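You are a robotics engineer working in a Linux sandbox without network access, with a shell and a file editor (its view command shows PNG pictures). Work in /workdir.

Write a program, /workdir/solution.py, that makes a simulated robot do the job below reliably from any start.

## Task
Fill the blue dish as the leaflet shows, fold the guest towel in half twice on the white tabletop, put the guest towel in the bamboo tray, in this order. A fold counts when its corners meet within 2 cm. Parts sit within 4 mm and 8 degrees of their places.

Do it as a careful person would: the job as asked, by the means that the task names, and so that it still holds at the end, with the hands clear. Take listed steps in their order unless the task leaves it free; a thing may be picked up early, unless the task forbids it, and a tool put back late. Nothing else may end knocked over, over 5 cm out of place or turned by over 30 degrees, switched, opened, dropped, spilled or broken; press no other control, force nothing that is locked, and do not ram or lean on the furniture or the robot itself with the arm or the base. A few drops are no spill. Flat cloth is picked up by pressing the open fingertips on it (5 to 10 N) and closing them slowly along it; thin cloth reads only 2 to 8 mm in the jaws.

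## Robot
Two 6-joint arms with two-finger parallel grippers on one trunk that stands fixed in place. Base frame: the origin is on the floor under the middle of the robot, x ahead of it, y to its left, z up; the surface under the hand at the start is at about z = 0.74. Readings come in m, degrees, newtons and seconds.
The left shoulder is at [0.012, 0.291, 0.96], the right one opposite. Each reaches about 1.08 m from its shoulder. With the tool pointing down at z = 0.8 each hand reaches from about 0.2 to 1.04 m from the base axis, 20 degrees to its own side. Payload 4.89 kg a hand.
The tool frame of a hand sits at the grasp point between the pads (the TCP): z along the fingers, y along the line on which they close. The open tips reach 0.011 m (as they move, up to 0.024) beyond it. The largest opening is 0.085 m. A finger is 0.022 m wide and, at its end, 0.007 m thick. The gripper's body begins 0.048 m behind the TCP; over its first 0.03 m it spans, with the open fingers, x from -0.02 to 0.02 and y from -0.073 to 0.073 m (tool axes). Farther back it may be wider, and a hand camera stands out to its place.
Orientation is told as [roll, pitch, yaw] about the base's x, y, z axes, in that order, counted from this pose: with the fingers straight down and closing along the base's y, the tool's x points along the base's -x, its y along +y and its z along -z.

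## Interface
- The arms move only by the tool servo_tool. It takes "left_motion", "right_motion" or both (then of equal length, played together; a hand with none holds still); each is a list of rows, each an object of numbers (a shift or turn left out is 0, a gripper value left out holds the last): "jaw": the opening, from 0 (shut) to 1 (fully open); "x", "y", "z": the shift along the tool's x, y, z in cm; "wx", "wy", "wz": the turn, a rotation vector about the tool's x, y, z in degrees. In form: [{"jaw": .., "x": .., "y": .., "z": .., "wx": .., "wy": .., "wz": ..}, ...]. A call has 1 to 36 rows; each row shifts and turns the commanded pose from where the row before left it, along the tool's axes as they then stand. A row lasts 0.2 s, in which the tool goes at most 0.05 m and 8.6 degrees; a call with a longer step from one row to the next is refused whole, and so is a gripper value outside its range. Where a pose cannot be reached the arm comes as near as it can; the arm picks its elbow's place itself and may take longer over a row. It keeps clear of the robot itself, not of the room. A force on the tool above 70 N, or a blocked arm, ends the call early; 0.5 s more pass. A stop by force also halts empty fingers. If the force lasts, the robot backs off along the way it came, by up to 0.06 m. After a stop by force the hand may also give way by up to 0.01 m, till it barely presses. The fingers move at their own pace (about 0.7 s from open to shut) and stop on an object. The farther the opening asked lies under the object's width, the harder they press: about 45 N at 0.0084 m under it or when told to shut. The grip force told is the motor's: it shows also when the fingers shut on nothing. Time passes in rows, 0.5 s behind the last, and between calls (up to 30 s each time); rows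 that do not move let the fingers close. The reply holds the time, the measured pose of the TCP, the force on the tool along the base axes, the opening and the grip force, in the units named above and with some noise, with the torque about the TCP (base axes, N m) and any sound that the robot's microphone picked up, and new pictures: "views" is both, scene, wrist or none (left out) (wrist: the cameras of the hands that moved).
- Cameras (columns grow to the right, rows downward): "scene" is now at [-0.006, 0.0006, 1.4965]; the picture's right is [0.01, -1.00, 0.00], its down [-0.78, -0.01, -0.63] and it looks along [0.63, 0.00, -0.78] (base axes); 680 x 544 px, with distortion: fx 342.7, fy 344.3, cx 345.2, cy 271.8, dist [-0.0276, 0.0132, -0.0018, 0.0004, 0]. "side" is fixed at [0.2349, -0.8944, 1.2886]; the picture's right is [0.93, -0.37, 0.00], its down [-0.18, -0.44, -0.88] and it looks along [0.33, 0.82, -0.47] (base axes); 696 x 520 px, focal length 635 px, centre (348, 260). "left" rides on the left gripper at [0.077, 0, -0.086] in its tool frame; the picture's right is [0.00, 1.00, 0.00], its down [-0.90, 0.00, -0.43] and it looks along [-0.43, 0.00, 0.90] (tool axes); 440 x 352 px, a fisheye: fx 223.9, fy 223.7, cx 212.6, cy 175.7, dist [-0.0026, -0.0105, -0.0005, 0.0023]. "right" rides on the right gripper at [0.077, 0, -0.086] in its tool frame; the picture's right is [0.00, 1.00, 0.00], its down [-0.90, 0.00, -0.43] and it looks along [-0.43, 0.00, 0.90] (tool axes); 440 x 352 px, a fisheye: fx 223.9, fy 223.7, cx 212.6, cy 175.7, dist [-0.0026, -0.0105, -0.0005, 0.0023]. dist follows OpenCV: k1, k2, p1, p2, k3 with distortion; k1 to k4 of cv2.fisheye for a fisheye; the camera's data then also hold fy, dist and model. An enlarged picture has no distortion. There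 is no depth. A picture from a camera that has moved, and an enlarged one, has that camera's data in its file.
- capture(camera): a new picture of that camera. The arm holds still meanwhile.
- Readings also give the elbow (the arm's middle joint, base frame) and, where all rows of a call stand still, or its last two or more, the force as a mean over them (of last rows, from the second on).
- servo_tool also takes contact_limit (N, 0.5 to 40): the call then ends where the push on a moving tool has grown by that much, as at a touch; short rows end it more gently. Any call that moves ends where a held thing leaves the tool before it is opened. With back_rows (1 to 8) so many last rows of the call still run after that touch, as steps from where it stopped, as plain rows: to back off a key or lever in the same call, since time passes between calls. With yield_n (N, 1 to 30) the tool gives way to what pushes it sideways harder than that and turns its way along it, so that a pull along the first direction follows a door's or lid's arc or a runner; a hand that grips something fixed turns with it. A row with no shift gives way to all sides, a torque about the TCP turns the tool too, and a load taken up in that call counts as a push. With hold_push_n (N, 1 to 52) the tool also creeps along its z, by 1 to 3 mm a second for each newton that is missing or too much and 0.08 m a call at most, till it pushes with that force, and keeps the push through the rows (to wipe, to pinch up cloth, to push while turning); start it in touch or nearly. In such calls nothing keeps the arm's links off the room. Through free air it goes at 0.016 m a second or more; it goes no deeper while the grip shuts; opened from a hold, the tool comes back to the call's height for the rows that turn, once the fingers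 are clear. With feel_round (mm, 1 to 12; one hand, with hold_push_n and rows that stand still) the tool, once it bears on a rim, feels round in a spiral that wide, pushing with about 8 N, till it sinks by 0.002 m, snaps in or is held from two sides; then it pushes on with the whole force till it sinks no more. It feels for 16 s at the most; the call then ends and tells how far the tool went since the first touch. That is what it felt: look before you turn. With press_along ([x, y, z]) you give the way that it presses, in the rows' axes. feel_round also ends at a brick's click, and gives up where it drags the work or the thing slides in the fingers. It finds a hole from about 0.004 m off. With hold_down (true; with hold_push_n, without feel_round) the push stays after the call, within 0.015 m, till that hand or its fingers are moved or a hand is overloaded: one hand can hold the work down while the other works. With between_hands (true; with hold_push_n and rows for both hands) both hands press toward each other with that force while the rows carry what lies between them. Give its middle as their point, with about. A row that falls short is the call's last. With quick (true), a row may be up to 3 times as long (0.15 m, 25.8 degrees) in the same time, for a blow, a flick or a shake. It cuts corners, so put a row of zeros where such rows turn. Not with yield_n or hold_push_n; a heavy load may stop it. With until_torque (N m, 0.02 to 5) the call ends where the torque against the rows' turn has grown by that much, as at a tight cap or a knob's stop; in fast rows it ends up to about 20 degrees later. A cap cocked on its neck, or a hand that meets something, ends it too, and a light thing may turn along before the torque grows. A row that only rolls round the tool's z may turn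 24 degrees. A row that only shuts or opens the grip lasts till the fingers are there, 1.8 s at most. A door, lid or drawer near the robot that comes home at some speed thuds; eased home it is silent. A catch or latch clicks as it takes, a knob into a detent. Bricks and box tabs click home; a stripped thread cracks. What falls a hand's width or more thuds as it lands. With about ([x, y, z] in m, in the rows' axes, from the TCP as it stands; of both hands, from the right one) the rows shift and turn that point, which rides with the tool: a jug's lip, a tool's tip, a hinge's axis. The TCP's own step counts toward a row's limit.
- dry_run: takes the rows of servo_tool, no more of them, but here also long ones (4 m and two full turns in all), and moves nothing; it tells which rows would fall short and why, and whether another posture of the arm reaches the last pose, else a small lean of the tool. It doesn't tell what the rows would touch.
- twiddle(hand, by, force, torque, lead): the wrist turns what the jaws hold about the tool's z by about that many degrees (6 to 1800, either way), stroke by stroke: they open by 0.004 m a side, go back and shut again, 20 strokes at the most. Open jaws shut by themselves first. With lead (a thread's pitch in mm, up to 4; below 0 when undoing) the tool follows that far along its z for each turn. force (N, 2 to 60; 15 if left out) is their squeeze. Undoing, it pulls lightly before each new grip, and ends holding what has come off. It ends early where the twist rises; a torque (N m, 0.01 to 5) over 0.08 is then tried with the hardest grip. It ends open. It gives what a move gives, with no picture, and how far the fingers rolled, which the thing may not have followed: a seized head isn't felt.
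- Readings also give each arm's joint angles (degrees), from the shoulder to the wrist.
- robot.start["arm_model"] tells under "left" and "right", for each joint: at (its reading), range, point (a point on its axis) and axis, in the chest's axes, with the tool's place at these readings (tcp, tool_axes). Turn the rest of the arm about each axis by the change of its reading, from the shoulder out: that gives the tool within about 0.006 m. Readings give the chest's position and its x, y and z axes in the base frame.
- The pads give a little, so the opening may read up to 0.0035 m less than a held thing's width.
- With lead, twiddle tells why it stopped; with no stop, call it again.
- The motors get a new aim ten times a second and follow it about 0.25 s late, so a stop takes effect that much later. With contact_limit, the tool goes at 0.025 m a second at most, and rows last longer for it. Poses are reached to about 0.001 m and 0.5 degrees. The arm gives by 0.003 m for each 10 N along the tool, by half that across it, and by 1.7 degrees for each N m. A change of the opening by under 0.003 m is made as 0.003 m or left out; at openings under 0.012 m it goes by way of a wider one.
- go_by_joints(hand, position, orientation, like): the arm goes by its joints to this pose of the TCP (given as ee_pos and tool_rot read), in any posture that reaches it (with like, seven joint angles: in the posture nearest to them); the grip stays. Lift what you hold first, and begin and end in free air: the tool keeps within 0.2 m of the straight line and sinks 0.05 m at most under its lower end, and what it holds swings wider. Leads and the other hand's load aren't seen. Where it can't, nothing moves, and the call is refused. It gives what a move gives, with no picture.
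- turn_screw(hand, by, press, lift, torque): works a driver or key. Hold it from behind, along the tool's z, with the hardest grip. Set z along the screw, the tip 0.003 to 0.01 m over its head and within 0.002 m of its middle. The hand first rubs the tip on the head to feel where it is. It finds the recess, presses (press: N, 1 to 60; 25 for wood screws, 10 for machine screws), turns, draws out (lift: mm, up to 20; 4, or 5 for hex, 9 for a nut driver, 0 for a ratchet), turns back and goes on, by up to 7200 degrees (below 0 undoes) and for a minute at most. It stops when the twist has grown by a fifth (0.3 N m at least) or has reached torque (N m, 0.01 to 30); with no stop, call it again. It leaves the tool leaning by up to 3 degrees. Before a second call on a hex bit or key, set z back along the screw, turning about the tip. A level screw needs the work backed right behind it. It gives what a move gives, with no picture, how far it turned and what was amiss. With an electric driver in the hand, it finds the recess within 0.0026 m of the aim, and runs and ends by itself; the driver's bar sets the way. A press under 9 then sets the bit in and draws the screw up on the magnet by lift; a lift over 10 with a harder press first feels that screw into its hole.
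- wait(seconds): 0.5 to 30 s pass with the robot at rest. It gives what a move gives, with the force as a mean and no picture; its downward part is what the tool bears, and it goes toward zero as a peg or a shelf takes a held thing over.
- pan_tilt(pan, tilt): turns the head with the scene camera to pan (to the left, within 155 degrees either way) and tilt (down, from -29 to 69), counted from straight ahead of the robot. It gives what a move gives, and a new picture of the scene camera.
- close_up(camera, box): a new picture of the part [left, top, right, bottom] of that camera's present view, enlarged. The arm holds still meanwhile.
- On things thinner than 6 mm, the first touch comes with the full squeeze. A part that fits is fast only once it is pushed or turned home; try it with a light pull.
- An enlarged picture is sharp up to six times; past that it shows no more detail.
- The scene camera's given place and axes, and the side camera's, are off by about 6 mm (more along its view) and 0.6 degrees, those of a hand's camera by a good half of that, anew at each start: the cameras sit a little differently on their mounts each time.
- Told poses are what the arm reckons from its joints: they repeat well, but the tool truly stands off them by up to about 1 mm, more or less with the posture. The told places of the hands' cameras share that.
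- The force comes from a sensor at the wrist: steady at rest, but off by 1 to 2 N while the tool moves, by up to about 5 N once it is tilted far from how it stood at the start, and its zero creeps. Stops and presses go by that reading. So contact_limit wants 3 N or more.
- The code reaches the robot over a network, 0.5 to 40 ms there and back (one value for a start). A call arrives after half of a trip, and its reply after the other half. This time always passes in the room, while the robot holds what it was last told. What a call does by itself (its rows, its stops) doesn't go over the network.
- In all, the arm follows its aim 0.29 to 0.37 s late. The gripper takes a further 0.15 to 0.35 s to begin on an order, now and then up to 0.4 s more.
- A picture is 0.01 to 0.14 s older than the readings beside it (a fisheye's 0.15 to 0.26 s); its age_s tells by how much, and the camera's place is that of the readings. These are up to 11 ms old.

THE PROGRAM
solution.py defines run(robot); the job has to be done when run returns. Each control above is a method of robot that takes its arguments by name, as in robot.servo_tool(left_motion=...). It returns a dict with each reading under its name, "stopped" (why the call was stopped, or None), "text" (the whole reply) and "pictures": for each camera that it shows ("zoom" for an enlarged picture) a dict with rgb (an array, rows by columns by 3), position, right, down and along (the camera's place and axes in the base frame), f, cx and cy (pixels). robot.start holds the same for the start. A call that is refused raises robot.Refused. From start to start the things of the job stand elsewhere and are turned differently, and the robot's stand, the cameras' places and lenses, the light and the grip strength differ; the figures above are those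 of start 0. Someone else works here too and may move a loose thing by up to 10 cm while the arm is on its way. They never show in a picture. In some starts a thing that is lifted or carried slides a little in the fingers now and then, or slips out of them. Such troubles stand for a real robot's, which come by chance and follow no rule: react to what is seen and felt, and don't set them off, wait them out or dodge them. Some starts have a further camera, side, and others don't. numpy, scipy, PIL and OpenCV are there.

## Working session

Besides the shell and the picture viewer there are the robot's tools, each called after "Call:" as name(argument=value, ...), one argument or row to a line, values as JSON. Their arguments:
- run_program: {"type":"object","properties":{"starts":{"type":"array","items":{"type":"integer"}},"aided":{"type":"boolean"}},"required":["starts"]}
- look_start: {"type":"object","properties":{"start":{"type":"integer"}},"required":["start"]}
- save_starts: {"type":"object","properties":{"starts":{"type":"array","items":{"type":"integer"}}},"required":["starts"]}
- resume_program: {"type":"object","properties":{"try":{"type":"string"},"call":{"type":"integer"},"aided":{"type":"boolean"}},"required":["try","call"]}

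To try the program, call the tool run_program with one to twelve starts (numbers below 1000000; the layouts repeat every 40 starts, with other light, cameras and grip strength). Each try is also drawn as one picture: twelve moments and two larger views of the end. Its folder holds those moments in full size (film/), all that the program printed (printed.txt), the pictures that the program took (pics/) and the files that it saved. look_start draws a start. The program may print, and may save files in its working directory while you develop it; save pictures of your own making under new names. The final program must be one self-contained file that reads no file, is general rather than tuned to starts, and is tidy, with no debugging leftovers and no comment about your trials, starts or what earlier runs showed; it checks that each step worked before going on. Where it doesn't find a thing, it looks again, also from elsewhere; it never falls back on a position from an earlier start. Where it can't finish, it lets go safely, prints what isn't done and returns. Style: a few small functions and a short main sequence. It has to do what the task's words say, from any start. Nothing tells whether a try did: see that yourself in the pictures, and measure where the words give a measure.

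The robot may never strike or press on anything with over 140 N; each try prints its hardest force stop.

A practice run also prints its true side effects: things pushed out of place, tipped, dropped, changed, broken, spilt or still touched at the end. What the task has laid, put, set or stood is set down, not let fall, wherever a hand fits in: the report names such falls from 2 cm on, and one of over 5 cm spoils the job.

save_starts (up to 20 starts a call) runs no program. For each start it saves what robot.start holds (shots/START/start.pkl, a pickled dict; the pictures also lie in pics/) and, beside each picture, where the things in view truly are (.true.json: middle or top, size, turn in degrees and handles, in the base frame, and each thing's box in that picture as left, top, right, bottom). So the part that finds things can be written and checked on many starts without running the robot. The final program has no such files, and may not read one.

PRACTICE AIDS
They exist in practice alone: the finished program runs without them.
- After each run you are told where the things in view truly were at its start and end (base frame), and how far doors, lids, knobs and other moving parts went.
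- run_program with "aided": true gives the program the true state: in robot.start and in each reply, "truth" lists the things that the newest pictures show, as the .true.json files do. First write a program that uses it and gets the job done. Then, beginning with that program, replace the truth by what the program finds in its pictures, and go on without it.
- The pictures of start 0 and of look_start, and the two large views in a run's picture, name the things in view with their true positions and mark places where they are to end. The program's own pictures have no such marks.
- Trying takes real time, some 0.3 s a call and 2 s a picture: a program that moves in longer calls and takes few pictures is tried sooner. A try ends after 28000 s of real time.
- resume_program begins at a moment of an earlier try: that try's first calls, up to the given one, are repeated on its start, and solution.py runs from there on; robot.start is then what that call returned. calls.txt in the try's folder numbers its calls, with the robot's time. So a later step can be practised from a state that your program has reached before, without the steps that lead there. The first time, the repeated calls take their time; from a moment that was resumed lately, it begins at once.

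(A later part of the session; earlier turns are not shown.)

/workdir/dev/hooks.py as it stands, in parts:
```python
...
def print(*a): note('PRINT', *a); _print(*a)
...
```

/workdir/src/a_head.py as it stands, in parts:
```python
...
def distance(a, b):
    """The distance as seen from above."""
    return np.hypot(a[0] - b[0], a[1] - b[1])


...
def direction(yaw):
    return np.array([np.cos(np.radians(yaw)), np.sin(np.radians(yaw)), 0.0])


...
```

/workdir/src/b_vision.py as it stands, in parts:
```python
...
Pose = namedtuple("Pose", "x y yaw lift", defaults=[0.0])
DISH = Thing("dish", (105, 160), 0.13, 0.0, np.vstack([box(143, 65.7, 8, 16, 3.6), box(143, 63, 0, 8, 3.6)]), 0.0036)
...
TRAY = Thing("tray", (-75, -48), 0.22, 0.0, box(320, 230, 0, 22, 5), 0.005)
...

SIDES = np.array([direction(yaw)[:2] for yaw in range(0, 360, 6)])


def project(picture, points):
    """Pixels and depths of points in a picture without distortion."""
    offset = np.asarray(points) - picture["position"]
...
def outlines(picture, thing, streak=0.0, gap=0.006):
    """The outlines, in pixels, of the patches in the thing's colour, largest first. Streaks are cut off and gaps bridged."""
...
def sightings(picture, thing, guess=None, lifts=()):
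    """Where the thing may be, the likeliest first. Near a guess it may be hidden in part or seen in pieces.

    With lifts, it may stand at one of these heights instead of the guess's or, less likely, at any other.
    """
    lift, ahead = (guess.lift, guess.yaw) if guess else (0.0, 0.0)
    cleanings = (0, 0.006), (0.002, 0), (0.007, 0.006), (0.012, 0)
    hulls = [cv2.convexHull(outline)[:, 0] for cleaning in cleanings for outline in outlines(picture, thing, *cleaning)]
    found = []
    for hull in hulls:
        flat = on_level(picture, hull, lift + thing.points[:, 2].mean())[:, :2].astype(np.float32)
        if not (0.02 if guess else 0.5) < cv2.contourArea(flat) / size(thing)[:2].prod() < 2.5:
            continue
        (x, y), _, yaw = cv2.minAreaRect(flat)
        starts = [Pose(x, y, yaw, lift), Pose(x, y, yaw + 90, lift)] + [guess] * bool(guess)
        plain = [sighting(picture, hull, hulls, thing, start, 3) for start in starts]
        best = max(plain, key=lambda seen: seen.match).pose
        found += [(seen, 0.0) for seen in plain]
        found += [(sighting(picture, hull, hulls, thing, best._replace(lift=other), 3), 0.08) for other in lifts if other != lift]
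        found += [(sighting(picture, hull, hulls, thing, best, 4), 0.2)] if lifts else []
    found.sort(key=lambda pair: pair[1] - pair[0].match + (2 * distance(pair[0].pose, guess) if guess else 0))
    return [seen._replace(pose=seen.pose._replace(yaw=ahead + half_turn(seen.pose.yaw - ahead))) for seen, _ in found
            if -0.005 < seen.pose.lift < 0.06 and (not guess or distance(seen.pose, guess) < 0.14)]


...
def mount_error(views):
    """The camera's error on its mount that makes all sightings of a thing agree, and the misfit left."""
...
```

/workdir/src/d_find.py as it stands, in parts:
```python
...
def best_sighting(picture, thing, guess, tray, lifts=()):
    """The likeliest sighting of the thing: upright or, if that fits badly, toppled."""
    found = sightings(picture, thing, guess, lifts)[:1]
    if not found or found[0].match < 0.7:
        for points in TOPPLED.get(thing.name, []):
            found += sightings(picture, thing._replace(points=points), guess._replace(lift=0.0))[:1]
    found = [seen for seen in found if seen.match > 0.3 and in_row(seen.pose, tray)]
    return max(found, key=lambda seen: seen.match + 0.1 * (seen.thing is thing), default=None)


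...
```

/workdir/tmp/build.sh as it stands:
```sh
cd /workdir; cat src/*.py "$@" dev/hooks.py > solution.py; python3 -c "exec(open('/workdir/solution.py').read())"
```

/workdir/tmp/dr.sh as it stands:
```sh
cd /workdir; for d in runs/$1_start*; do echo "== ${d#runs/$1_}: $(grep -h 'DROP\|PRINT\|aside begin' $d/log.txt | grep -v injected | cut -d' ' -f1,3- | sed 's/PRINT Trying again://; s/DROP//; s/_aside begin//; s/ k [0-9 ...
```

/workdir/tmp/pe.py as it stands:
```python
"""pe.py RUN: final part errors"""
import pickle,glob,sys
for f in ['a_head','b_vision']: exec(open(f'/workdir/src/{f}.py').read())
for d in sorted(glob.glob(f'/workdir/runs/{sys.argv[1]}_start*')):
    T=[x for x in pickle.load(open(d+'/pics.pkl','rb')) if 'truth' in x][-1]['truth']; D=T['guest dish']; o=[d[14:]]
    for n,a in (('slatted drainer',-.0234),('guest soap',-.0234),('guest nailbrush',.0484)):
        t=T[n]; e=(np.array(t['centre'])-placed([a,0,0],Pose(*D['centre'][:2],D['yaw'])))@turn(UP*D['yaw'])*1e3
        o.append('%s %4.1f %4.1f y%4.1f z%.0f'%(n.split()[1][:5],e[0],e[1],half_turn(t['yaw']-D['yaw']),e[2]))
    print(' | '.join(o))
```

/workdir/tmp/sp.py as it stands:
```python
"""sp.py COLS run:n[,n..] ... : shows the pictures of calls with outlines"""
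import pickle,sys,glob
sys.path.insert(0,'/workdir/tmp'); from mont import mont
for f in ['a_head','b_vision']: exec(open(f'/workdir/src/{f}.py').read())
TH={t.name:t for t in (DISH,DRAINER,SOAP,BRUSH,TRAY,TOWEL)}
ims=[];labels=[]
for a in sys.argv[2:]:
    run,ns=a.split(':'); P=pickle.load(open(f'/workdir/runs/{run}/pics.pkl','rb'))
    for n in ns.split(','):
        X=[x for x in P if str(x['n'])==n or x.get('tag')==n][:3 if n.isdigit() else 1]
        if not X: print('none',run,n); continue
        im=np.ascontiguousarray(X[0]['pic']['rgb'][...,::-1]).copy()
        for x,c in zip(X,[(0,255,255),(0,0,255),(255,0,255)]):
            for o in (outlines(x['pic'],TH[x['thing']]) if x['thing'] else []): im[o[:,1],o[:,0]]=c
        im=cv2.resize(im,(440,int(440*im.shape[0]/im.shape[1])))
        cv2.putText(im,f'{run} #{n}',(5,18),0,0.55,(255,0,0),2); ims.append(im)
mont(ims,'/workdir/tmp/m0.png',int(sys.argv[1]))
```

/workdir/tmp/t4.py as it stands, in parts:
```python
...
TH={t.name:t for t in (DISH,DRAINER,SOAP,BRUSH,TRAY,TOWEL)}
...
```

```bash
cd /workdir; for s in 86 92 95; do echo == $s; cat runs/023_start$s/log.txt | cut -c1-170; cat runs/023_start$s/printed.txt; done; sh tmp/dr.sh 023 | cut -c1-520
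```

```text
== 86
#6 t9   see dish tilt0 err(4.7 -2.4 1.4 l0.0) m0.70 l0.0
#8 t12   see dish tilt0 err(-1.3 -2.0 0.0 l0.0) m0.80 l0.0
#10 t18   see dish tilt0 err(4.1 0.4 -0.3 l0.0) m0.75 l0.0
#12 t21   see dish tilt0 err(4.9 -2.1 1.8 l0.0) m0.69 l0.0
#14 t24   see dish tilt0 err(-1.5 -2.2 -0.0 l0.0) m0.82 l0.0
#16 t30   see dish tilt0 err(4.2 0.5 -0.4 l0.0) m0.75 l0.0
#18 t33   see dish tilt0 err(4.6 -2.3 1.5 l0.0) m0.73 l0.0
#20 t37   see dish tilt0 err(-1.8 -2.2 -0.1 l0.0) m0.82 l0.0
#22 t42   see dish tilt0 err(4.0 0.8 -0.3 l0.0) m0.79 l0.0
#22 t42 PRINT END the views of the dish do not agree
== 92
#6 t9   see dish tilt0 err(8.5 1.9 -1.3 l0.0) m0.62 l0.0
#8 t12   see dish tilt0 err(4.2 -4.1 -1.8 l0.0) m0.62 l0.0
#10 t18   see dish tilt0 err(2.8 5.1 -1.9 l0.0) m0.60 l0.0
#12 t21   see dish tilt0 err(8.1 1.0 -1.5 l0.0) m0.61 l0.0
#14 t24   see dish tilt0 err(4.5 -4.1 -1.6 l0.0) m0.61 l0.0
#16 t30   see dish tilt0 err(3.2 4.7 -1.8 l0.0) m0.61 l0.0
#18 t33   see dish tilt0 err(7.4 1.8 -1.5 l0.0) m0.61 l0.0
#20 t37   see dish tilt0 err(4.1 -4.0 -1.7 l0.0) m0.61 l0.0
#22 t42   see dish tilt0 err(3.4 5.0 -1.8 l0.0) m0.60 l0.0
#22 t42 PRINT END the views of the dish do not agree
== 95
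#6 t9   see dish tilt0 err(-1.4 -2.0 -0.7 l0.0) m0.66 l0.0
#8 t12   see dish tilt0 err(0.1 0.0 -0.9 l0.0) m0.73 l0.0
#10 t18   see dish tilt0 err(1.8 -0.1 -1.3 l0.0) m0.69 l0.0
#12 t21   see dish tilt0 err(-1.6 -1.1 -0.4 l0.0) m0.70 l0.0
#14 t24   see dish tilt0 err(-1.7 -0.4 -0.1 l0.0) m0.64 l0.0
#16 t30   see dish tilt0 err(1.9 0.2 -1.2 l0.0) m0.70 l0.0
#18 t33   see dish tilt0 err(-1.5 -1.0 -0.4 l0.0) m0.67 l0.0
#20 t36   see dish tilt0 err(0.2 -0.1 -0.8 l0.0) m0.76 l0.0
#22 t42   see dish tilt0 err(1.8 -0.2 -1.3 l0.0) m0.69 l0.0
#22 t42 PRINT END the views of the dish do not agree
== start81: #29  drainer off 71 z 0.748 tilt 0;#38 draw;#84  soap off 27 z 0.773 tilt 0;#93 put;#140  nailbrush off 2 z 0.759 tilt 0;#147 put;
== start82: #25  the drainer notin;#42  drainer off 79 z 0.758 tilt 15;#51 draw;#95  soap off 11 z 0.773 tilt 0;#102 put;#149  nailbrush off 26 z 0.77 tilt 0;#158 put;
== start85: #27  the drainer notin;#53  drainer off 57 z 0.764 tilt 0;#62 draw;#110  soap off 43 z 0.773 tilt 0;#119 put;#168  nailbrush off 3 z 0.765 tilt 14;#175 put;#181  the nailbrush notin;#189 put;
== start86: #22 PRINT END the views of the dish do not agree;
== start87: #31  drainer off 13 z 0.764 tilt 1;#40 put;#89  soap off 82 z 0.767 tilt 0;#98 put;#147  nailbrush off 74 z 0.756 tilt 90;#156 draw;#169 put;
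== start88: #29  drainer off 72 z 0.748 tilt 0;#38 draw;#84  soap off 9 z 0.773 tilt 0;#91 put;#140  nailbrush off 66 z 0.756 tilt 90;#149 put;#167 put;#183 put;
== start91: #29  drainer off 75 z 0.764 tilt 0;#38 put;#46  SLIP;#86  soap off 58 z 0.771 tilt 7;#95 put;#142  nailbrush off 52 z 0.764 tilt 22;#151 draw;
== start92: #22 PRINT END the views of the dish do not agree;
== start93: #29  drainer off 77 z 0.758 tilt 15;#69  soap off 3 z 0.773 tilt 0;#76 put;#123  nailbrush off 10 z 0.768 tilt 78;#134 put;#161 put;#167  the nailbrush notin;#175 put;#181  the nailbrush notin;#191 put;#197  the nailbrush notin;#216 put;#222  the nailbrush notin;#234 put;#240  the nailbrush notin;#248 put;#254  the nailbrush notin;#262 put;#278 put;#372  SLIP;#379 put;#416  SLIP;#423 put;#431  SLIP;#504 PRINT END the soap is not in its place;
== start94: #29  drainer off 114 z 0.754 tilt 9;#49  the drainer has slipped out;#56 put;#103  soap off 17 z 0.773 tilt 0;#112 put;#159  nailbrush off 1 z 0.765 tilt 53;#166 put;#184 put;
== start95: #22 PRINT END the views of the dish do not agree;
== start96: #31  drainer off 42 z 0.764 tilt 1;#38 put;#81  the soap notin;#98  soap off 82 z 0.762 tilt 90;#116 draw;#131 put;#180  nailbrush off 61 z 0.756 tilt 90;#196 put;#214 put;#230 put;
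023_start81 | drain  0.1  0.1 y 1.0 z13 | soap -0.9  0.2 y 0.0 z33 | nailb -0.7 -0.3 y 0.0 z19
023_start82 | drain -1.9 -0.7 y 0.0 z13 | soap -0.9 -0.3 y 0.0 z33 | nailb -0.6  0.4 y 0.0 z19
023_start85 | drain -0.8  0.5 y 1.0 z13 | soap  0.6  0.3 y 0.0 z33 | nailb  0.8 -0.5 y 0.0 z19
023_start86 | drain 269.4 192.0 y-15.0 z8 | soap 181.4 288.0 y46.0 z11 | nailb  0.6 172.0 y27.0 z14
023_start87 | drain  0.1  0.4 y 0.0 z13 | soap  0.6 -0.5 y 0.0 z33 | nailb  0.5 -0.7 y 0.0 z19
023_start88 | drain -0.6  0.6 y 0.0 z13 | soap -0.6 -0.4 y 0.0 z33 | nailb  0.6 -0.1 y 0.0 z19
023_start91 | drain  0.4 -0.8 y 0.0 z13 | soap -1.5 -1.9 y 0.0 z33 | nailb -0.3 -1.3 y 0.0 z19
023_start92 | drain -143.5 -134.7 y31.0 z8 | soap 34.7 -167.0 y39.0 z11 | nailb -226.4 -47.1 y-19.0 z14
023_start93 | drain -9.9 82.6 y 0.0 z8 | soap -1.4 -3.0 y 2.0 z16 | nailb  0.1 -1.1 y 0.0 z19
023_start94 | drain  0.1  1.1 y 0.0 z13 | soap -1.3  1.1 y 0.0 z33 | nailb  0.4 -0.1 y 0.0 z19
023_start95 | drain -100.5 -223.9 y-5.0 z8 | soap -214.8 -178.9 y-48.0 z11 | nailb -135.0 -92.5 y-22.0 z14
023_start96 | drain  0.6  0.4 y 0.0 z13 | soap -0.2  1.1 y 0.0 z33 | nailb  1.3  1.0 y 0.0 z19
```

```bash
cd /workdir; head -8 runs/021_start95/log.txt | cut -c1-120; python3 tmp/mk2.py 023_start86:6 023_start92:6 023_start95:6 023_start86:8 023_start92:8 021_start95:6
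```

```text
#6 t9   see dish tilt0 err(-1.2 -2.0 -0.8 l0.0) m0.66 l0.0
#8 t12   see dish tilt0 err(-1.6 -0.1 -0.2 l0.0) m0.65 l0.0
#10 t17   see dish tilt0 err(2.0 -0.2 -1.3 l0.0) m0.69 l0.0
#12 t21   see dish tilt0 err(-1.6 -1.3 -0.6 l0.0) m0.68 l0.0
#14 t24   see dish tilt0 err(-1.6 -0.7 -0.1 l0.0) m0.64 l0.0
#16 t29   see dish tilt0 err(-0.8 -1.3 -1.1 l0.0) m0.61 l0.0
#18 t32   see dish tilt0 err(-0.5 -0.8 -0.4 l0.0) m0.98 l0.0
#25 t41   see dish tilt0 err(0.3 -0.4 -0.5 l0.0) m0.97 l0.0
```

View /workdir/tmp/m0.png

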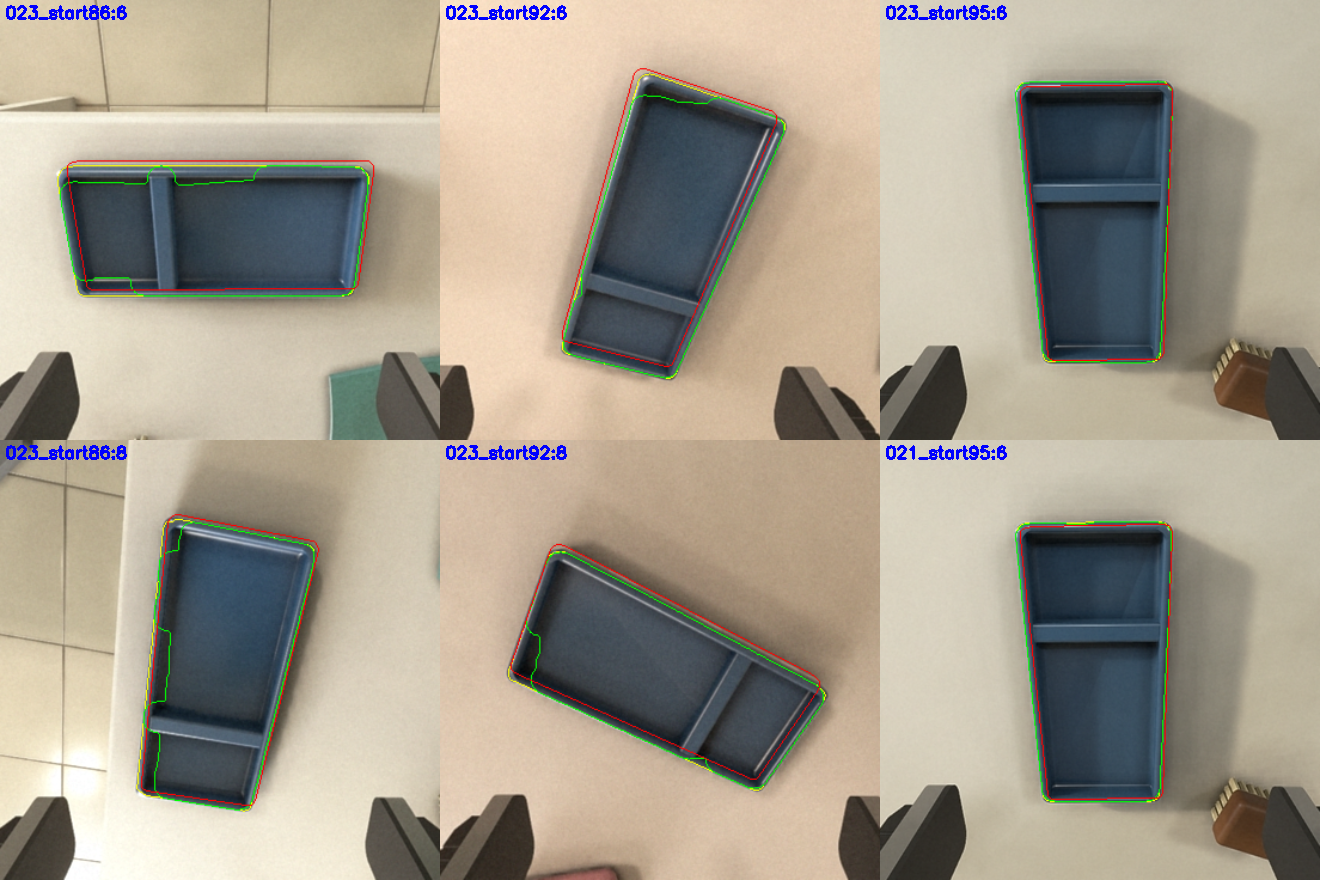

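```bash
cd /workdir; grep -n -A28 "^def sightings" tmp/src_before_recovery/b_vision.py; grep -n -A22 "^def calibrate" tmp/src_before_recovery/d_find.py; cat tmp/t8.py
cat > tmp/t9.py <<'E'
import pickle,sys,glob
for f in ['a_head','b_vision']: exec(open(f'/workdir/src/{f}.py').read())
for run in sys.argv[1:]:
    P=[x for x in pickle.load(open(f'/workdir/runs/{run}/pics.pkl','rb')) if x['thing']=='dish' and x['guess']][:3]
    V=[sightings(x['pic'],DISH,Pose(*x['guess']))[0] for x in P]
    print(run,'chosen areas',[int(cv2.contourArea(cv2.convexHull(v.hull))) for v in V],'rest %.2f'%mount_error(V)[1])
    for cl in (0, 0.006), (0.002, 0), (0.007, 0.006), (0.012, 0):
        W=[v._replace(hull=cv2.convexHull(outlines(v.picture,DISH,*cl)[0])[:,0]) for v in V]
        e,r=mount_error(W)
        print('   ',cl,[int(cv2.contourArea(w.hull)) for w in W],'rest %.2f'%r,e.round(2))
E
OMP_NUM_THREADS=1 python3 tmp/t9.py 023_start86 023_start92 023_start95 023_start81
```

```text
98:def sightings(picture, thing, guess=None, lifts=()):
99-    """Where the thing may be, the likeliest first. Near a guess it may be hidden in part or seen in pieces.
100-
101-    With lifts, it may stand at one of these heights instead of the guess's or, less likely, at any other.
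102-    """
103-    lift, ahead = (guess.lift, guess.yaw) if guess else (0.0, 0.0)
104-    hulls = [cv2.convexHull(outline)[:, 0] for streak in (0, 0.002, 0.007) for outline in outlines(picture, thing, streak)]
105-    found = []
106-    for hull in hulls:
107-        flat = on_level(picture, hull, lift + thing.points[:, 2].mean())[:, :2].astype(np.float32)
108-        if not (0.02 if guess else 0.5) < cv2.contourArea(flat) / size(thing)[:2].prod() < 2.5:
109-            continue
110-        (x, y), _, yaw = cv2.minAreaRect(flat)
111-        starts = [Pose(x, y, yaw, lift), Pose(x, y, yaw + 90, lift)] + [guess] * bool(guess)
112-        plain = [sighting(picture, hull, hulls, thing, start, 3) for start in starts]
113-        best = max(plain, key=lambda seen: seen.match).pose
114-        found += [(seen, 0.0) for seen in plain]
115-        found += [(sighting(picture, hull, hulls, thing, best._replace(lift=other), 3), 0.08) for other in lifts if other != lift]
116-        found += [(sighting(picture, hull, hulls, thing, best, 4), 0.2)] if lifts else []
117-    found.sort(key=lambda pair: pair[1] - pair[0].match + (2 * distance(pair[0].pose, guess) if guess else 0))
118-    return [seen._replace(pose=seen.pose._replace(yaw=ahead + half_turn(seen.pose.yaw - ahead))) for seen, _ in found
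119-            if not guess or distance(seen.pose, guess) < 0.14]
120-
121-
122-def corrected(picture, error):
123-    """The picture with its camera shifted (mm) and turned (degrees) along the camera's own axes."""
124-    axes = np.array([picture["right"], picture["down"], picture["along"]], float)
125-    right, down, along = turn(error[3:]).T @ axes
126-    return dict(picture, position=picture["position"] + error[:3] @ axes / 1000, right=right, down=down, along=along)
53:def calibrate(rig, hand, thing, guess, tray):
54-    """Learn how the hand's camera sits on its mount by viewing a thing from three sides; returns the thing's pose."""
55-    for _ in range(3):
56-        views = []
57-        for yaw in (0, -80, 80):
58-            picture = hover(rig, hand, thing, guess, yaw)
59-            seen = best_sighting(picture, thing, guess, tray)
60-            if seen:
61-                views.append((picture, seen.hull))
62-                guess = seen.pose
63-        if len(views) < 3:
64-            guess = survey(rig, thing, tray)
65-            continue
66-        error, rest = mount_error(views, thing, guess)
67-        if rest < 1.2:
68-            rig.mount_errors[hand] = error
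69-            return locate(rig, hand, thing, guess, tray).pose
70-    raise Failed(f"the views of the {thing.name} do not agree")
71-
"""best_sighting and hemming on recorded hover pictures"""
import pickle,glob,sys,collections
from multiprocessing import Pool
for f in ['a_head','b_vision','c_rig','d_find','e_dish']: exec(open(f'/workdir/src/{f}.py').read())
TH={p.thing.name:p for p in PARTS}
NAMES = {'dish': 'guest dish', 'drainer': 'slatted drainer', 'soap': 'guest soap', 'nailbrush': 'guest nailbrush', 'tray': 'bamboo tray'}
def hem(seen):
    beside = offsets(clutter(seen.picture, seen), seen.pose) - [0, size(seen.thing)[1] / 2]
    return (beside < [0.013, 0.015]).all(1).sum()
def one(d):
    out=[]; done=set()
    for x in pickle.load(open(d+'/pics.pkl','rb')):
        if x['thing'] not in TH or x['guess'] is None or len(x['free'])!=2 or x['n'] in done: continue
        done.add(x['n'])
        t=x['truth'][NAMES[x['thing']]]; pic=x['pic']; part=TH[x['thing']]; c=t['centre']; g=Pose(*x['guess'])
        if distance(g,c)>.025: continue
        tr=x['truth']['bamboo tray']; tray=Pose(*tr.get('top',tr.get('centre'))[:2],0)
        D=x['truth']['guest dish']; u=np.abs((np.array(c)-D['centre'])@turn(UP*D['yaw'])); on=u[0]<.065 and u[1]<.025
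        s=best_sighting(pic,part.thing,g,tray,(0.0,part.lift)); tilt=t.get('tilt',0)
        kind=(x['thing'],'dish' if on else 'table','flat' if tilt<3 else 'tilted' if tilt<60 else 'toppled')
        out.append((kind,d[14:].replace('_start','/')+':%d'%x['n'],None if not s else (s.thing is part.thing,round(s.match,2),round(s.pose.lift*1e3),round(distance(s.pose,c)*1e3),round(half_turn(s.pose.yaw-t['yaw'])),hem(s))))
    return out
if __name__=='__main__':
    ds=[d for r in sys.argv[1:] for d in glob.glob(f'/workdir/runs/{r}_start*')]
    R=collections.defaultdict(list)
    for k,w,e in sum(Pool().map(one,ds),[]): R[k].append((w,e))
    for k in sorted(R):
        L=R[k]
        if k[2]=='flat': L=[(w,e) for w,e in L if not e or not e[0] or e[1]<.7 or e[3]>3 or (k[1]=='table' and (e[5]>0 or e[2]!=0))]
        seen=set(); L=[(w,e) for w,e in L if (w.split(':')[0],e and (e[0],e[5]>10,e[1]>.7)) not in seen and not seen.add((w.split(':')[0],e and (e[0],e[5]>10,e[1]>.7)))]
        print(k,len(R[k]),' '.join('%s=%s'%(w,e and ('U' if e[0] else 'T')+'%.2f,l%d,d%d,y%d,h%d'%e[1:]) for w,e in L))
023_start86 chosen areas [25579, 26366, 25771] rest 1.48
    (0, 0.006) [26653, 26364, 25771] rest 0.50 [ 2.32 -2.44  2.09 -0.04  0.12  0.09]
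    (0.002, 0) [26653, 26362, 25769] rest 0.50 [ 2.28 -2.53  2.05 -0.06  0.13  0.09]
    (0.007, 0.006) [26636, 26024, 25712] rest 1.02 [ 2.29 -2.39  1.5  -0.08  0.09  0.07]
    (0.012, 0) [25579, 25454, 25144] rest 2.63 [ 2.85 -1.02 -3.96  0.13 -0.11 -0.2 ]
023_start92 chosen areas [26846, 25958, 25612] rest 2.70
    (0, 0.006) [27649, 26617, 26596] rest 0.42 [-1.   -4.91  6.06  0.07 -0.03 -0.22]
    (0.002, 0) [27652, 26604, 26594] rest 0.44 [-1.04 -4.91  6.07  0.07 -0.01 -0.19]
    (0.007, 0.006) [27642, 26601, 26586] rest 0.44 [-1.04 -4.91  5.83  0.05 -0.01 -0.18]
    (0.012, 0) [26846, 25958, 25612] rest 2.70 [ 2.76 -4.03  0.87  0.15 -0.85 -0.44]
023_start95 chosen areas [27314, 25775, 25362] rest 1.98
    (0, 0.006) [27314, 26339, 26193] rest 0.40 [ 0.83 -0.5   4.12 -0.06 -0.05 -0.01]
    (0.002, 0) [27312, 26339, 26192] rest 0.40 [ 0.82 -0.63  4.09 -0.09 -0.04  0.01]
    (0.007, 0.006) [27295, 26326, 26167] rest 0.46 [ 0.84 -0.8   3.73 -0.17 -0.06 -0.  ]
    (0.012, 0) [27267, 25775, 25362] rest 1.87 [ 2.68 -0.48  1.61 -0.12 -0.13 -2.36]
023_start81 chosen areas [22717, 24029, 24661] rest 0.41
    (0, 0.006) [22717, 24028, 24661] rest 0.40 [-2.97  1.57 -4.79 -0.07  0.07  0.02]
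    (0.002, 0) [22716, 24008, 24659] rest 0.41 [-2.86  1.65 -4.87 -0.06  0.03  0.  ]
    (0.007, 0.006) [22545, 23750, 24636] rest 1.14 [-3.18  1.46 -6.53 -0.1  -0.01 -0.12]
    (0.012, 0) [22352, 23422, 23853] rest 2.18 [ -2.44   2.54 -11.06   0.06   0.03  -0.03]
```

```bash
cd /workdir; python3 - <<'E'
def sub(f,a,b):
    s=open(f).read(); assert s.count(a)==1,(f,a,s.count(a)); open(f,'w').write(s.replace(a,b))
sub('src/b_vision.py','''    cleanings = (0, 0.006), (0.002, 0), (0.007, 0.006), (0.012, 0)
    hulls = [cv2.convexHull(outline)[:, 0] for cleaning in cleanings for outline in outlines(picture, thing, *cleaning)]
''','''    cleanings = CLEANINGS[:2] if thing.name in THIN_WALLED else CLEANINGS
    hulls = [cv2.convexHull(outline)[:, 0] for cleaning in cleanings for outline in outlines(picture, thing, *cleaning)]
''')
sub('src/b_vision.py','''SIDES = np.array([direction(yaw)[:2] for yaw in range(0, 360, 6)])
''','''SIDES = np.array([direction(yaw)[:2] for yaw in range(0, 360, 6)])
# Widths of streaks to cut off and of gaps to bridge. The last two part a thing from its neighbours, but would cut off thin walls.
CLEANINGS = (0, 0.006), (0.002, 0), (0.007, 0.006), (0.012, 0)
THIN_WALLED = ("dish", "tray")
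''')
E
cat > tmp/t10.py <<'E'
"""dish and tray sightings with light and with all cleanings; calibration residuals"""
import pickle,glob,sys,collections
from multiprocessing import Pool
for f in ['a_head','b_vision','c_rig','d_find']: exec(open(f'/workdir/src/{f}.py').read())
NAMES = {'dish': 'guest dish', 'tray': 'bamboo tray'}; TH={'dish':DISH,'tray':TRAY}
def one(d):
    global THIN_WALLED
    out=[]; cal=[]
    P=[x for x in pickle.load(open(d+'/pics.pkl','rb')) if x['thing'] in TH and NAMES[x['thing']] in x['truth']]
    for name in TH:
        X=[x for x in P if x['thing']==name]; G=[x for x in X if x['guess']]
        THIN_WALLED=('dish','tray')
        if len(G)>=3:
            V=[sightings(x['pic'],TH[name],Pose(*x['guess']))[0] for x in G[:3]]
            cal.append((name,d[14:],round(mount_error(V)[1],2)))
        for x in [x for x in X if not x['guess']][:2]+G[3:][::max(1,len(G)//8)]:
            t=x['truth'][NAMES[name]]; c=t.get('centre',t.get('top')); e=[]
            for THIN_WALLED in (('dish','tray'),()):
                S=sightings(x['pic'],TH[name],x['guess'] and Pose(*x['guess']))
                S=S if x['guess'] else [s for s in S if distance(s.pose,c)<.1]
                e.append((round(distance(S[0].pose,c)*1e3,1),round(S[0].match,2)) if S else (999,0))
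            out.append((name,bool(x['guess']),d[14:]+':%d'%x['n'],*e))
    return out,cal
if __name__=='__main__':
    ds=[d for r in sys.argv[1:] for d in glob.glob(f'/workdir/runs/{r}_start*') if glob.glob(d+'/pics.pkl')]
    R=Pool().map(one,ds); O=sum([r[0] for r in R],[]); C=sum([r[1] for r in R],[])
    for name in TH:
        c=sorted([x for x in C if x[0]==name],key=lambda x:-x[2]); print(name,'calibrations',len(c),c[:6])
        for g in (False,True):
            L=[o for o in O if o[:2]==(name,g)]
            if not L: continue
            A=np.array([[*o[3],*o[4]] for o in L])
            print(name,'guess',g,len(L),'light err 50/95/max',np.percentile(A[:,0],[50,95,100]).round(1),'min match',A[:,1].min(),'| all',np.percentile(A[:,2],[50,95,100]).round(1),A[:,3].min())
            print('   worse:',[o[2:] for o in L if o[3][0]>o[4][0]+1.5 or o[3][1]<o[4][1]-.15][:8])
E
OMP_NUM_THREADS=1 timeout 550 python3 tmp/t10.py 016 017 018 020 021 022 023
```

```text
dish calibrations 74 [('dish', '020_start81', np.float64(0.71)), ('dish', '016_start16', np.float64(0.54)), ('dish', '022_start89', np.float64(0.54)), ('dish', '017_start13', np.float64(0.52)), ('dish', '021_start89', np.float64(0.52)), ('dish', '018_start41', np.float64(0.5))]
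dish guess False 74 light err 50/95/max [10.5 23.7 27.8] min match 0.75 | all [10.6 23.7 27.8] 0.75
   worse: []
dish guess True 670 light err 50/95/max [1.1 2.4 4.2] min match 0.44 | all [1.1 2.5 8.2] 0.44
   worse: [('023_start95:20', (np.float64(1.8), np.float64(0.6)), (np.float64(0.2), np.float64(0.76)))]
tray calibrations 28 [('tray', '018_start13', np.float64(0.51)), ('tray', '017_start15', np.float64(0.5)), ('tray', '018_start58', np.float64(0.5)), ('tray', '016_start9', np.float64(0.47)), ('tray', '018_start56', np.float64(0.46)), ('tray', '018_start45', np.float64(0.45))]
tray guess False 102 light err 50/95/max [15.8 26.5 32.8] min match 0.68 | all [15.8 26.3 32.5] 0.68
   worse: []
tray guess True 101 light err 50/95/max [0.8 1.5 2.6] min match 0.93 | all [0.8 1.4 2.6] 0.93
   worse: []
```

```bash
cd /workdir; awk '{n=substr($1,2)+0} n>=262 && n<=380' runs/023_start93/log.txt | grep -v "begin\|see dish" | cut -c1-125 | head -90
```

```text
#262 t482   see nailbrush tilt61 err(-1.5 -3.4 0.0 l2.0) m0.83 l5.0
#267 t497   felt 45.6 of 46.0, tips 22.3 [0.4, -0.3, 0.0]
#269 t501 pick end R [ 0.633 -0.348  0.823] w 85.1 54.0
#271 t510   felt 46.2 of 62.4, tips 16.2 [0.5, 0.1, 0.3]
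#274 t515 put_aside end R [ 0.605 -0.433  0.816] w 85.1 84.8
#278 t518   see nailbrush tilt90 err(1.4 7.5 -0.0 l5.0) m0.52 l5.0
#278 t518   see nailbrush tilt90 err(-2.7 -4.8 -0.5 l0.0) m0.97 l0.0
#278 t518   see nailbrush tilt90 err(-0.6 2.6 -26.8 l0.0) m0.50 l0.0
#283 t534   felt 43.9 of 46.0, tips 22.6 [0.0, 0.2, -0.6]
#285 t538 pick end R [ 0.598 -0.449  0.826] w 85.1 54.0
#287 t550   felt 45.6 of 68.5, tips 22.9 [-0.6, 0.5, -1.2]
#290 t555 put_aside end R [ 0.602 -0.459  0.814] w 85.1 84.8
#294 t566   see nailbrush tilt0 err(-0.8 0.4 -0.0 l0.0) m0.92 l0.0
#297 t581   felt 45.5 of 46.0, tips 17.5 [0.2, 0.3, 0.2]
#299 t586 pick end R [ 0.601 -0.441  0.823] w 85.1 54.0
#301 t587   see nailbrush tilt0 err(0.2 0.6 0.4 l-0.4) m0.92 l47.6
#303 t596   felt 41.8 of 45.6, tips 20.8 [0.4, -0.4, 0.1]
#306 t602 set_down end R [ 0.631 -0.348  0.82 ] w 85.1 84.8
#310 t604   see nailbrush tilt0 err(-0.7 -0.1 -0.5 l-0.0) m0.75 l5.0
#317 t615   see soap tilt0 err(-0.4 1.0 -0.2 l-0.1) m0.98 l16.9
#319 t616   see soap tilt0 err(-0.7 1.1 -0.1 l-0.1) m0.98 l16.9
#322 t626   felt 45.6 of 46.0, tips 24.1 [0.4, -0.2, 0.2]
#324 t630 pick end R [ 0.741 -0.277  0.815] w 85.1 43.9
#326 t632   see soap tilt0 err(-0.6 0.5 0.4 l-1.0) m0.95 l48.0
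#328 t638   felt 27.1 of 28.9, tips 26.3 [-0.1, -0.5, 0.0]
#331 t644 set_down end R [ 0.638 -0.276  0.828] w 85.1 85.1
#335 t646   see soap tilt0 err(-1.4 -1.6 0.0 l3.9) m0.84 l8.9
#338 t656   felt 46.1 of 46.0, tips 16.1 [0.6, -0.3, 0.7]
#340 t660 pick end R [ 0.637 -0.278  0.816] w 85.1 43.9
#342 t661   see soap tilt0 err(-0.1 -0.2 -0.1 l0.4) m0.99 l42.4
#344 t667   felt 23.7 of 23.4, tips 30.6 [0.7, -0.6, -0.7]
#347 t672 set_down end R [ 0.639 -0.277  0.832] w 85.1 85.1
#351 t675   see soap tilt0 err(-1.2 -0.6 -0.2 l2.7) m0.86 l7.7
#354 t685   felt 45.8 of 46.0, tips 15.8 [-0.5, -0.3, 2.9]
#356 t689 pick end R [ 0.637 -0.278  0.816] w 85.1 44.5
#358 t690   see soap tilt1 err(-1.1 0.4 0.1 l0.3) m0.98 l43.3
#360 t696   felt 22.6 of 24.1, tips 31.5 [0.5, -0.1, -0.2]
#363 t701 set_down end R [ 0.641 -0.276  0.833] w 85.1 85.1
#367 t704   see soap tilt0 err(-1.3 -0.3 -0.5 l1.9) m0.88 l6.9
#370 t714   stop stopped in row 32 (right hand): the force on the tool changed by as much as was asked; the
#370 t714   felt 43.8 of 46.0, tips 16.3 [0.3, -0.4, 0.5]
#372 t719   stop stopped in row 5 (right hand): the held thing left the tool; the commanded pose is now the
#372 t719 pick FAILED stopped in row 5 (right hand): the held thing left the tool; the commanded pose is now the measured one
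#372 t719 PRINT Trying again: stopped in row 5 (right hand): the held thing left the tool; the commanded pose is now the meas
#379 t726   see soap tilt0 err(-0.9 0.1 -0.3 l1.3) m0.88 l6.3
```

```bash
cd /workdir; awk '{n=substr($1,2)+0} n>=123 && n<=262' runs/023_start93/log.txt | grep -v "pick begin\|PRINT\|put_aside FAILED" | cut -c1-110 | head -70; python3 tmp/sp.py 4 023_start93:134,161,175,191,216,234,248,262
```

```text
#123 t228 DROP nailbrush k 4 6 off 10 z 0.768 tilt 78
#123 t228 set_down FAILED injected
#128 t233   see dish tilt0 err(-0.2 -0.1 -0.3 l0.0) m0.55 l0.0
#130 t235   see nailbrush tilt78 err(-4.9 -1.5 -45.8 l-3.0) m0.43 l0.0
#130 t235   see nailbrush tilt78 err(-4.0 49.0 -28.7 l-3.0) m0.59 l0.0
#130 t235   see nailbrush tilt78 err(-11.5 46.6 -41.1 l-3.0) m0.44 l0.0
#132 t238   see nailbrush tilt78 err(-3.5 46.8 -27.7 l-3.0) m0.32 l0.0
#132 t238   see nailbrush tilt78 err(-4.5 1.4 -48.1 l-3.0) m0.40 l0.0
#132 t238   see nailbrush tilt78 err(0.3 5.0 -30.2 l-3.0) m0.35 l0.0
#134 t240   see nailbrush tilt78 err(-3.7 47.5 -29.6 l-3.0) m0.31 l0.0
#134 t240   see nailbrush tilt78 err(-3.3 42.8 -28.5 l-3.0) m0.53 l0.0
#134 t240   see nailbrush tilt78 err(-2.2 50.6 -28.3 l-3.0) m0.42 l0.0
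#134 t240 put_aside begin
#139 t257   felt 45.9 of 46.0, tips 20.5 [-0.1, -0.7, 0.8]
#141 t261 pick end R [ 0.636 -0.308  0.826] w 85.1 54.7
#143 t270   felt 51.7 of 65.6, tips 13.9 [0.3, -0.1, -0.7]
#146 t276 put_aside end R [ 0.738 -0.309  0.814] w 85.1 84.8
#148 t277   see dish tilt0 err(-1.1 0.2 -0.7 l0.0) m0.77 l0.0
#150 t279   see nailbrush tilt78 err(97.3 59.1 52.6 l-3.0) m0.32 l0.0
#150 t279   see nailbrush tilt78 err(99.8 46.6 -18.2 l-3.0) m0.44 l0.0
#150 t279   see nailbrush tilt78 err(88.9 36.4 -37.9 l-3.0) m0.32 l0.0
#152 t285   see nailbrush tilt78 err(91.5 7.2 61.0 l-3.0) m0.40 l0.0
#152 t285   see nailbrush tilt78 err(106.8 45.5 -17.6 l-3.0) m0.26 l0.0
#152 t285   see nailbrush tilt78 err(105.9 44.4 -22.3 l-3.0) m0.26 l0.0
#154 t288   see nailbrush tilt78 err(100.0 12.6 51.0 l-3.0) m0.26 l0.0
#154 t288   see nailbrush tilt78 err(123.3 39.0 -18.7 l-3.0) m0.34 l0.0
#154 t288   see nailbrush tilt78 err(90.7 39.0 -55.8 l-3.0) m0.32 l0.0
#159 t298   see nailbrush tilt78 err(-2.1 -1.5 -44.8 l-3.0) m0.49 l0.0
#159 t298   see nailbrush tilt78 err(-2.3 4.4 -43.4 l-3.0) m0.45 l0.0
#159 t298   see nailbrush tilt78 err(3.4 2.9 -46.6 l-3.0) m0.51 l0.0
#161 t300   see nailbrush tilt78 err(-4.1 -1.3 -45.8 l-3.0) m0.42 l0.0
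#161 t300   see nailbrush tilt78 err(-0.9 -3.4 -48.5 l-3.0) m0.39 l0.0
#161 t300   see nailbrush tilt78 err(2.8 2.6 -48.6 l-3.0) m0.47 l0.0
#161 t300 put_aside begin
#166 t315   felt 45.8 of 46.0, tips 17.0 [0.2, 0.0, 0.4]
#167 t317 pick FAILED the nailbrush is not in the fingers
#168 t318   felt 0.0 of 1.0, tips 16.6 [-0.3, -0.6, 0.8]
#173 t325   see dish tilt0 err(-1.2 -0.1 0.2 l0.0) m0.76 l0.0
#175 t326   see nailbrush tilt77 err(-3.4 -2.1 -36.2 l2.0) m0.51 l5.0
#175 t326   see nailbrush tilt77 err(-0.6 -2.9 -43.1 l-3.0) m0.37 l0.0
#175 t326   see nailbrush tilt77 err(3.0 3.0 -42.7 l-3.0) m0.49 l0.0
#175 t326 put_aside begin
#180 t342   felt 46.1 of 46.0, tips 22.0 [-0.3, -0.5, 0.4]
#181 t344 pick FAILED the nailbrush is not in the fingers
#182 t345   stop stopped in row 3 (right hand): the force on the tool changed by as much as was asked; the 
#182 t345   felt -0.2 of 2.2, tips 22.4 [-0.5, -0.2, 2.0]
#187 t351   see dish tilt0 err(-1.0 0.1 0.2 l0.0) m0.76 l0.0
#189 t353   see nailbrush tilt77 err(-3.8 -1.4 -40.5 l-3.0) m0.43 l0.0
#189 t353   see nailbrush tilt77 err(-1.2 -3.6 -42.0 l-3.0) m0.39 l0.0
#189 t353   see nailbrush tilt77 err(1.6 3.4 -43.0 l-3.0) m0.46 l0.0
#191 t355   see nailbrush tilt77 err(-3.9 -3.1 -35.2 l2.0) m0.54 l5.0
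#191 t355   see nailbrush tilt77 err(-0.8 -3.9 -42.4 l-3.0) m0.38 l0.0
#191 t355   see nailbrush tilt77 err(1.5 3.3 -43.9 l-3.0) m0.52 l0.0
#191 t355 put_aside begin
#196 t370   felt 45.8 of 46.0, tips 22.6 [0.2, -0.2, 0.1]
#197 t373 pick FAILED the nailbrush is not in the fingers
#198 t374   felt 0.1 of 2.1, tips 22.0 [-0.9, -0.1, 3.0]
#203 t380   see dish tilt0 err(-0.8 0.1 0.3 l0.0) m0.76 l0.0
#205 t381   see nailbrush tilt77 err(-2.1 0.4 -43.7 l-3.0) m0.45 l0.0
#205 t381   see nailbrush tilt77 err(-1.0 0.5 -28.8 l-3.0) m0.38 l0.0
#205 t381   see nailbrush tilt77 err(1.9 1.9 -36.4 l-3.0) m0.53 l0.0
#207 t384   see nailbrush tilt77 err(-0.9 -1.6 -40.6 l-3.0) m0.49 l0.0
#207 t384   see nailbrush tilt77 err(-0.8 -3.4 -42.0 l-3.0) m0.35 l0.0
#207 t384   see nailbrush tilt77 err(3.4 2.3 -39.9 l-3.0) m0.55 l0.0
#209 t386   see nailbrush tilt77 err(0.6 -0.1 -42.1 l-3.0) m0.48 l0.0
#209 t386   see nailbrush tilt77 err(-0.5 -3.4 -41.3 l-3.0) m0.37 l0.0
#209 t386   see nailbrush tilt77 err(2.7 2.1 -38.8 l-3.0) m0.52 l0.0
#214 t395   see nailbrush tilt77 err(0.9 0.2 -43.2 l-3.0) m0.57 l0.0
#214 t395   see nailbrush tilt77 err(-0.2 -2.4 -41.5 l-3.0) m0.36 l0.0
#214 t395   see nailbrush tilt77 err(2.8 4.9 -41.2 l-3.0) m0.53 l0.0
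```

View /workdir/tmp/m0.png

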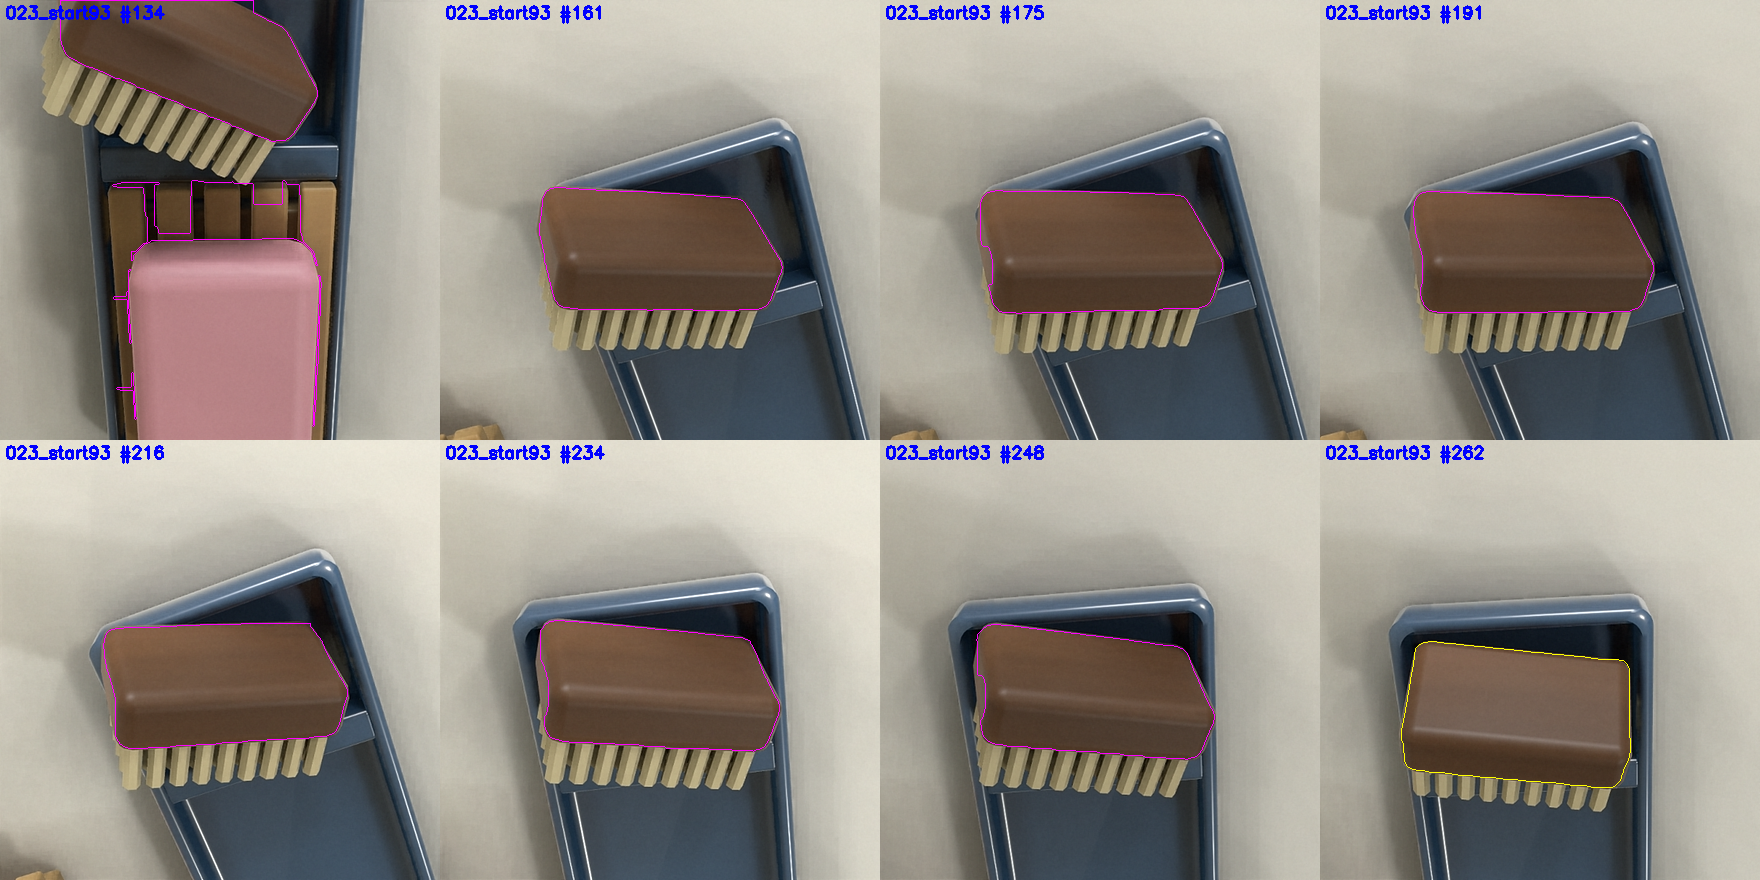

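```bash
cd /workdir; python3 - <<'E'
def sub(f,a,b):
    s=open(f).read(); assert s.count(a)==1,(f,a,s.count(a)); open(f,'w').write(s.replace(a,b))
sub('src/d_find.py','key=lambda seen: seen.match + 0.1 * (seen.thing is thing), default=None)','key=lambda seen: seen.match + 0.1 * (seen.thing is thing) - 2 * distance(seen.pose, guess), default=None)')
E
sh tmp/build.sh; sed -i 's/^def print(\*a): note(.PRINT., \*a); _print(\*a)/def print(*a): note("PRINT", *a)/' solution.py; tail -12 solution.py
```

```text
    r = _cs(rig, hand, towel, side, end); note('  corner shift', hand, side, end, r * 1000); return r
_print = print
def print(*a): note("PRINT", *a)
_run = run
def run(robot):
    global SPY, VARIANT
    import os
    VARIANT = int(os.getcwd().split('start')[-1].split('_')[0])
    SPY = Spy(robot)
    try: (main if 'main' in globals() else _run)(SPY)
    finally:
        open('log.txt', 'w').write('\n'.join(LOG) + '\n'); pickle.dump(PICS, open('pics.pkl', 'wb'))
```

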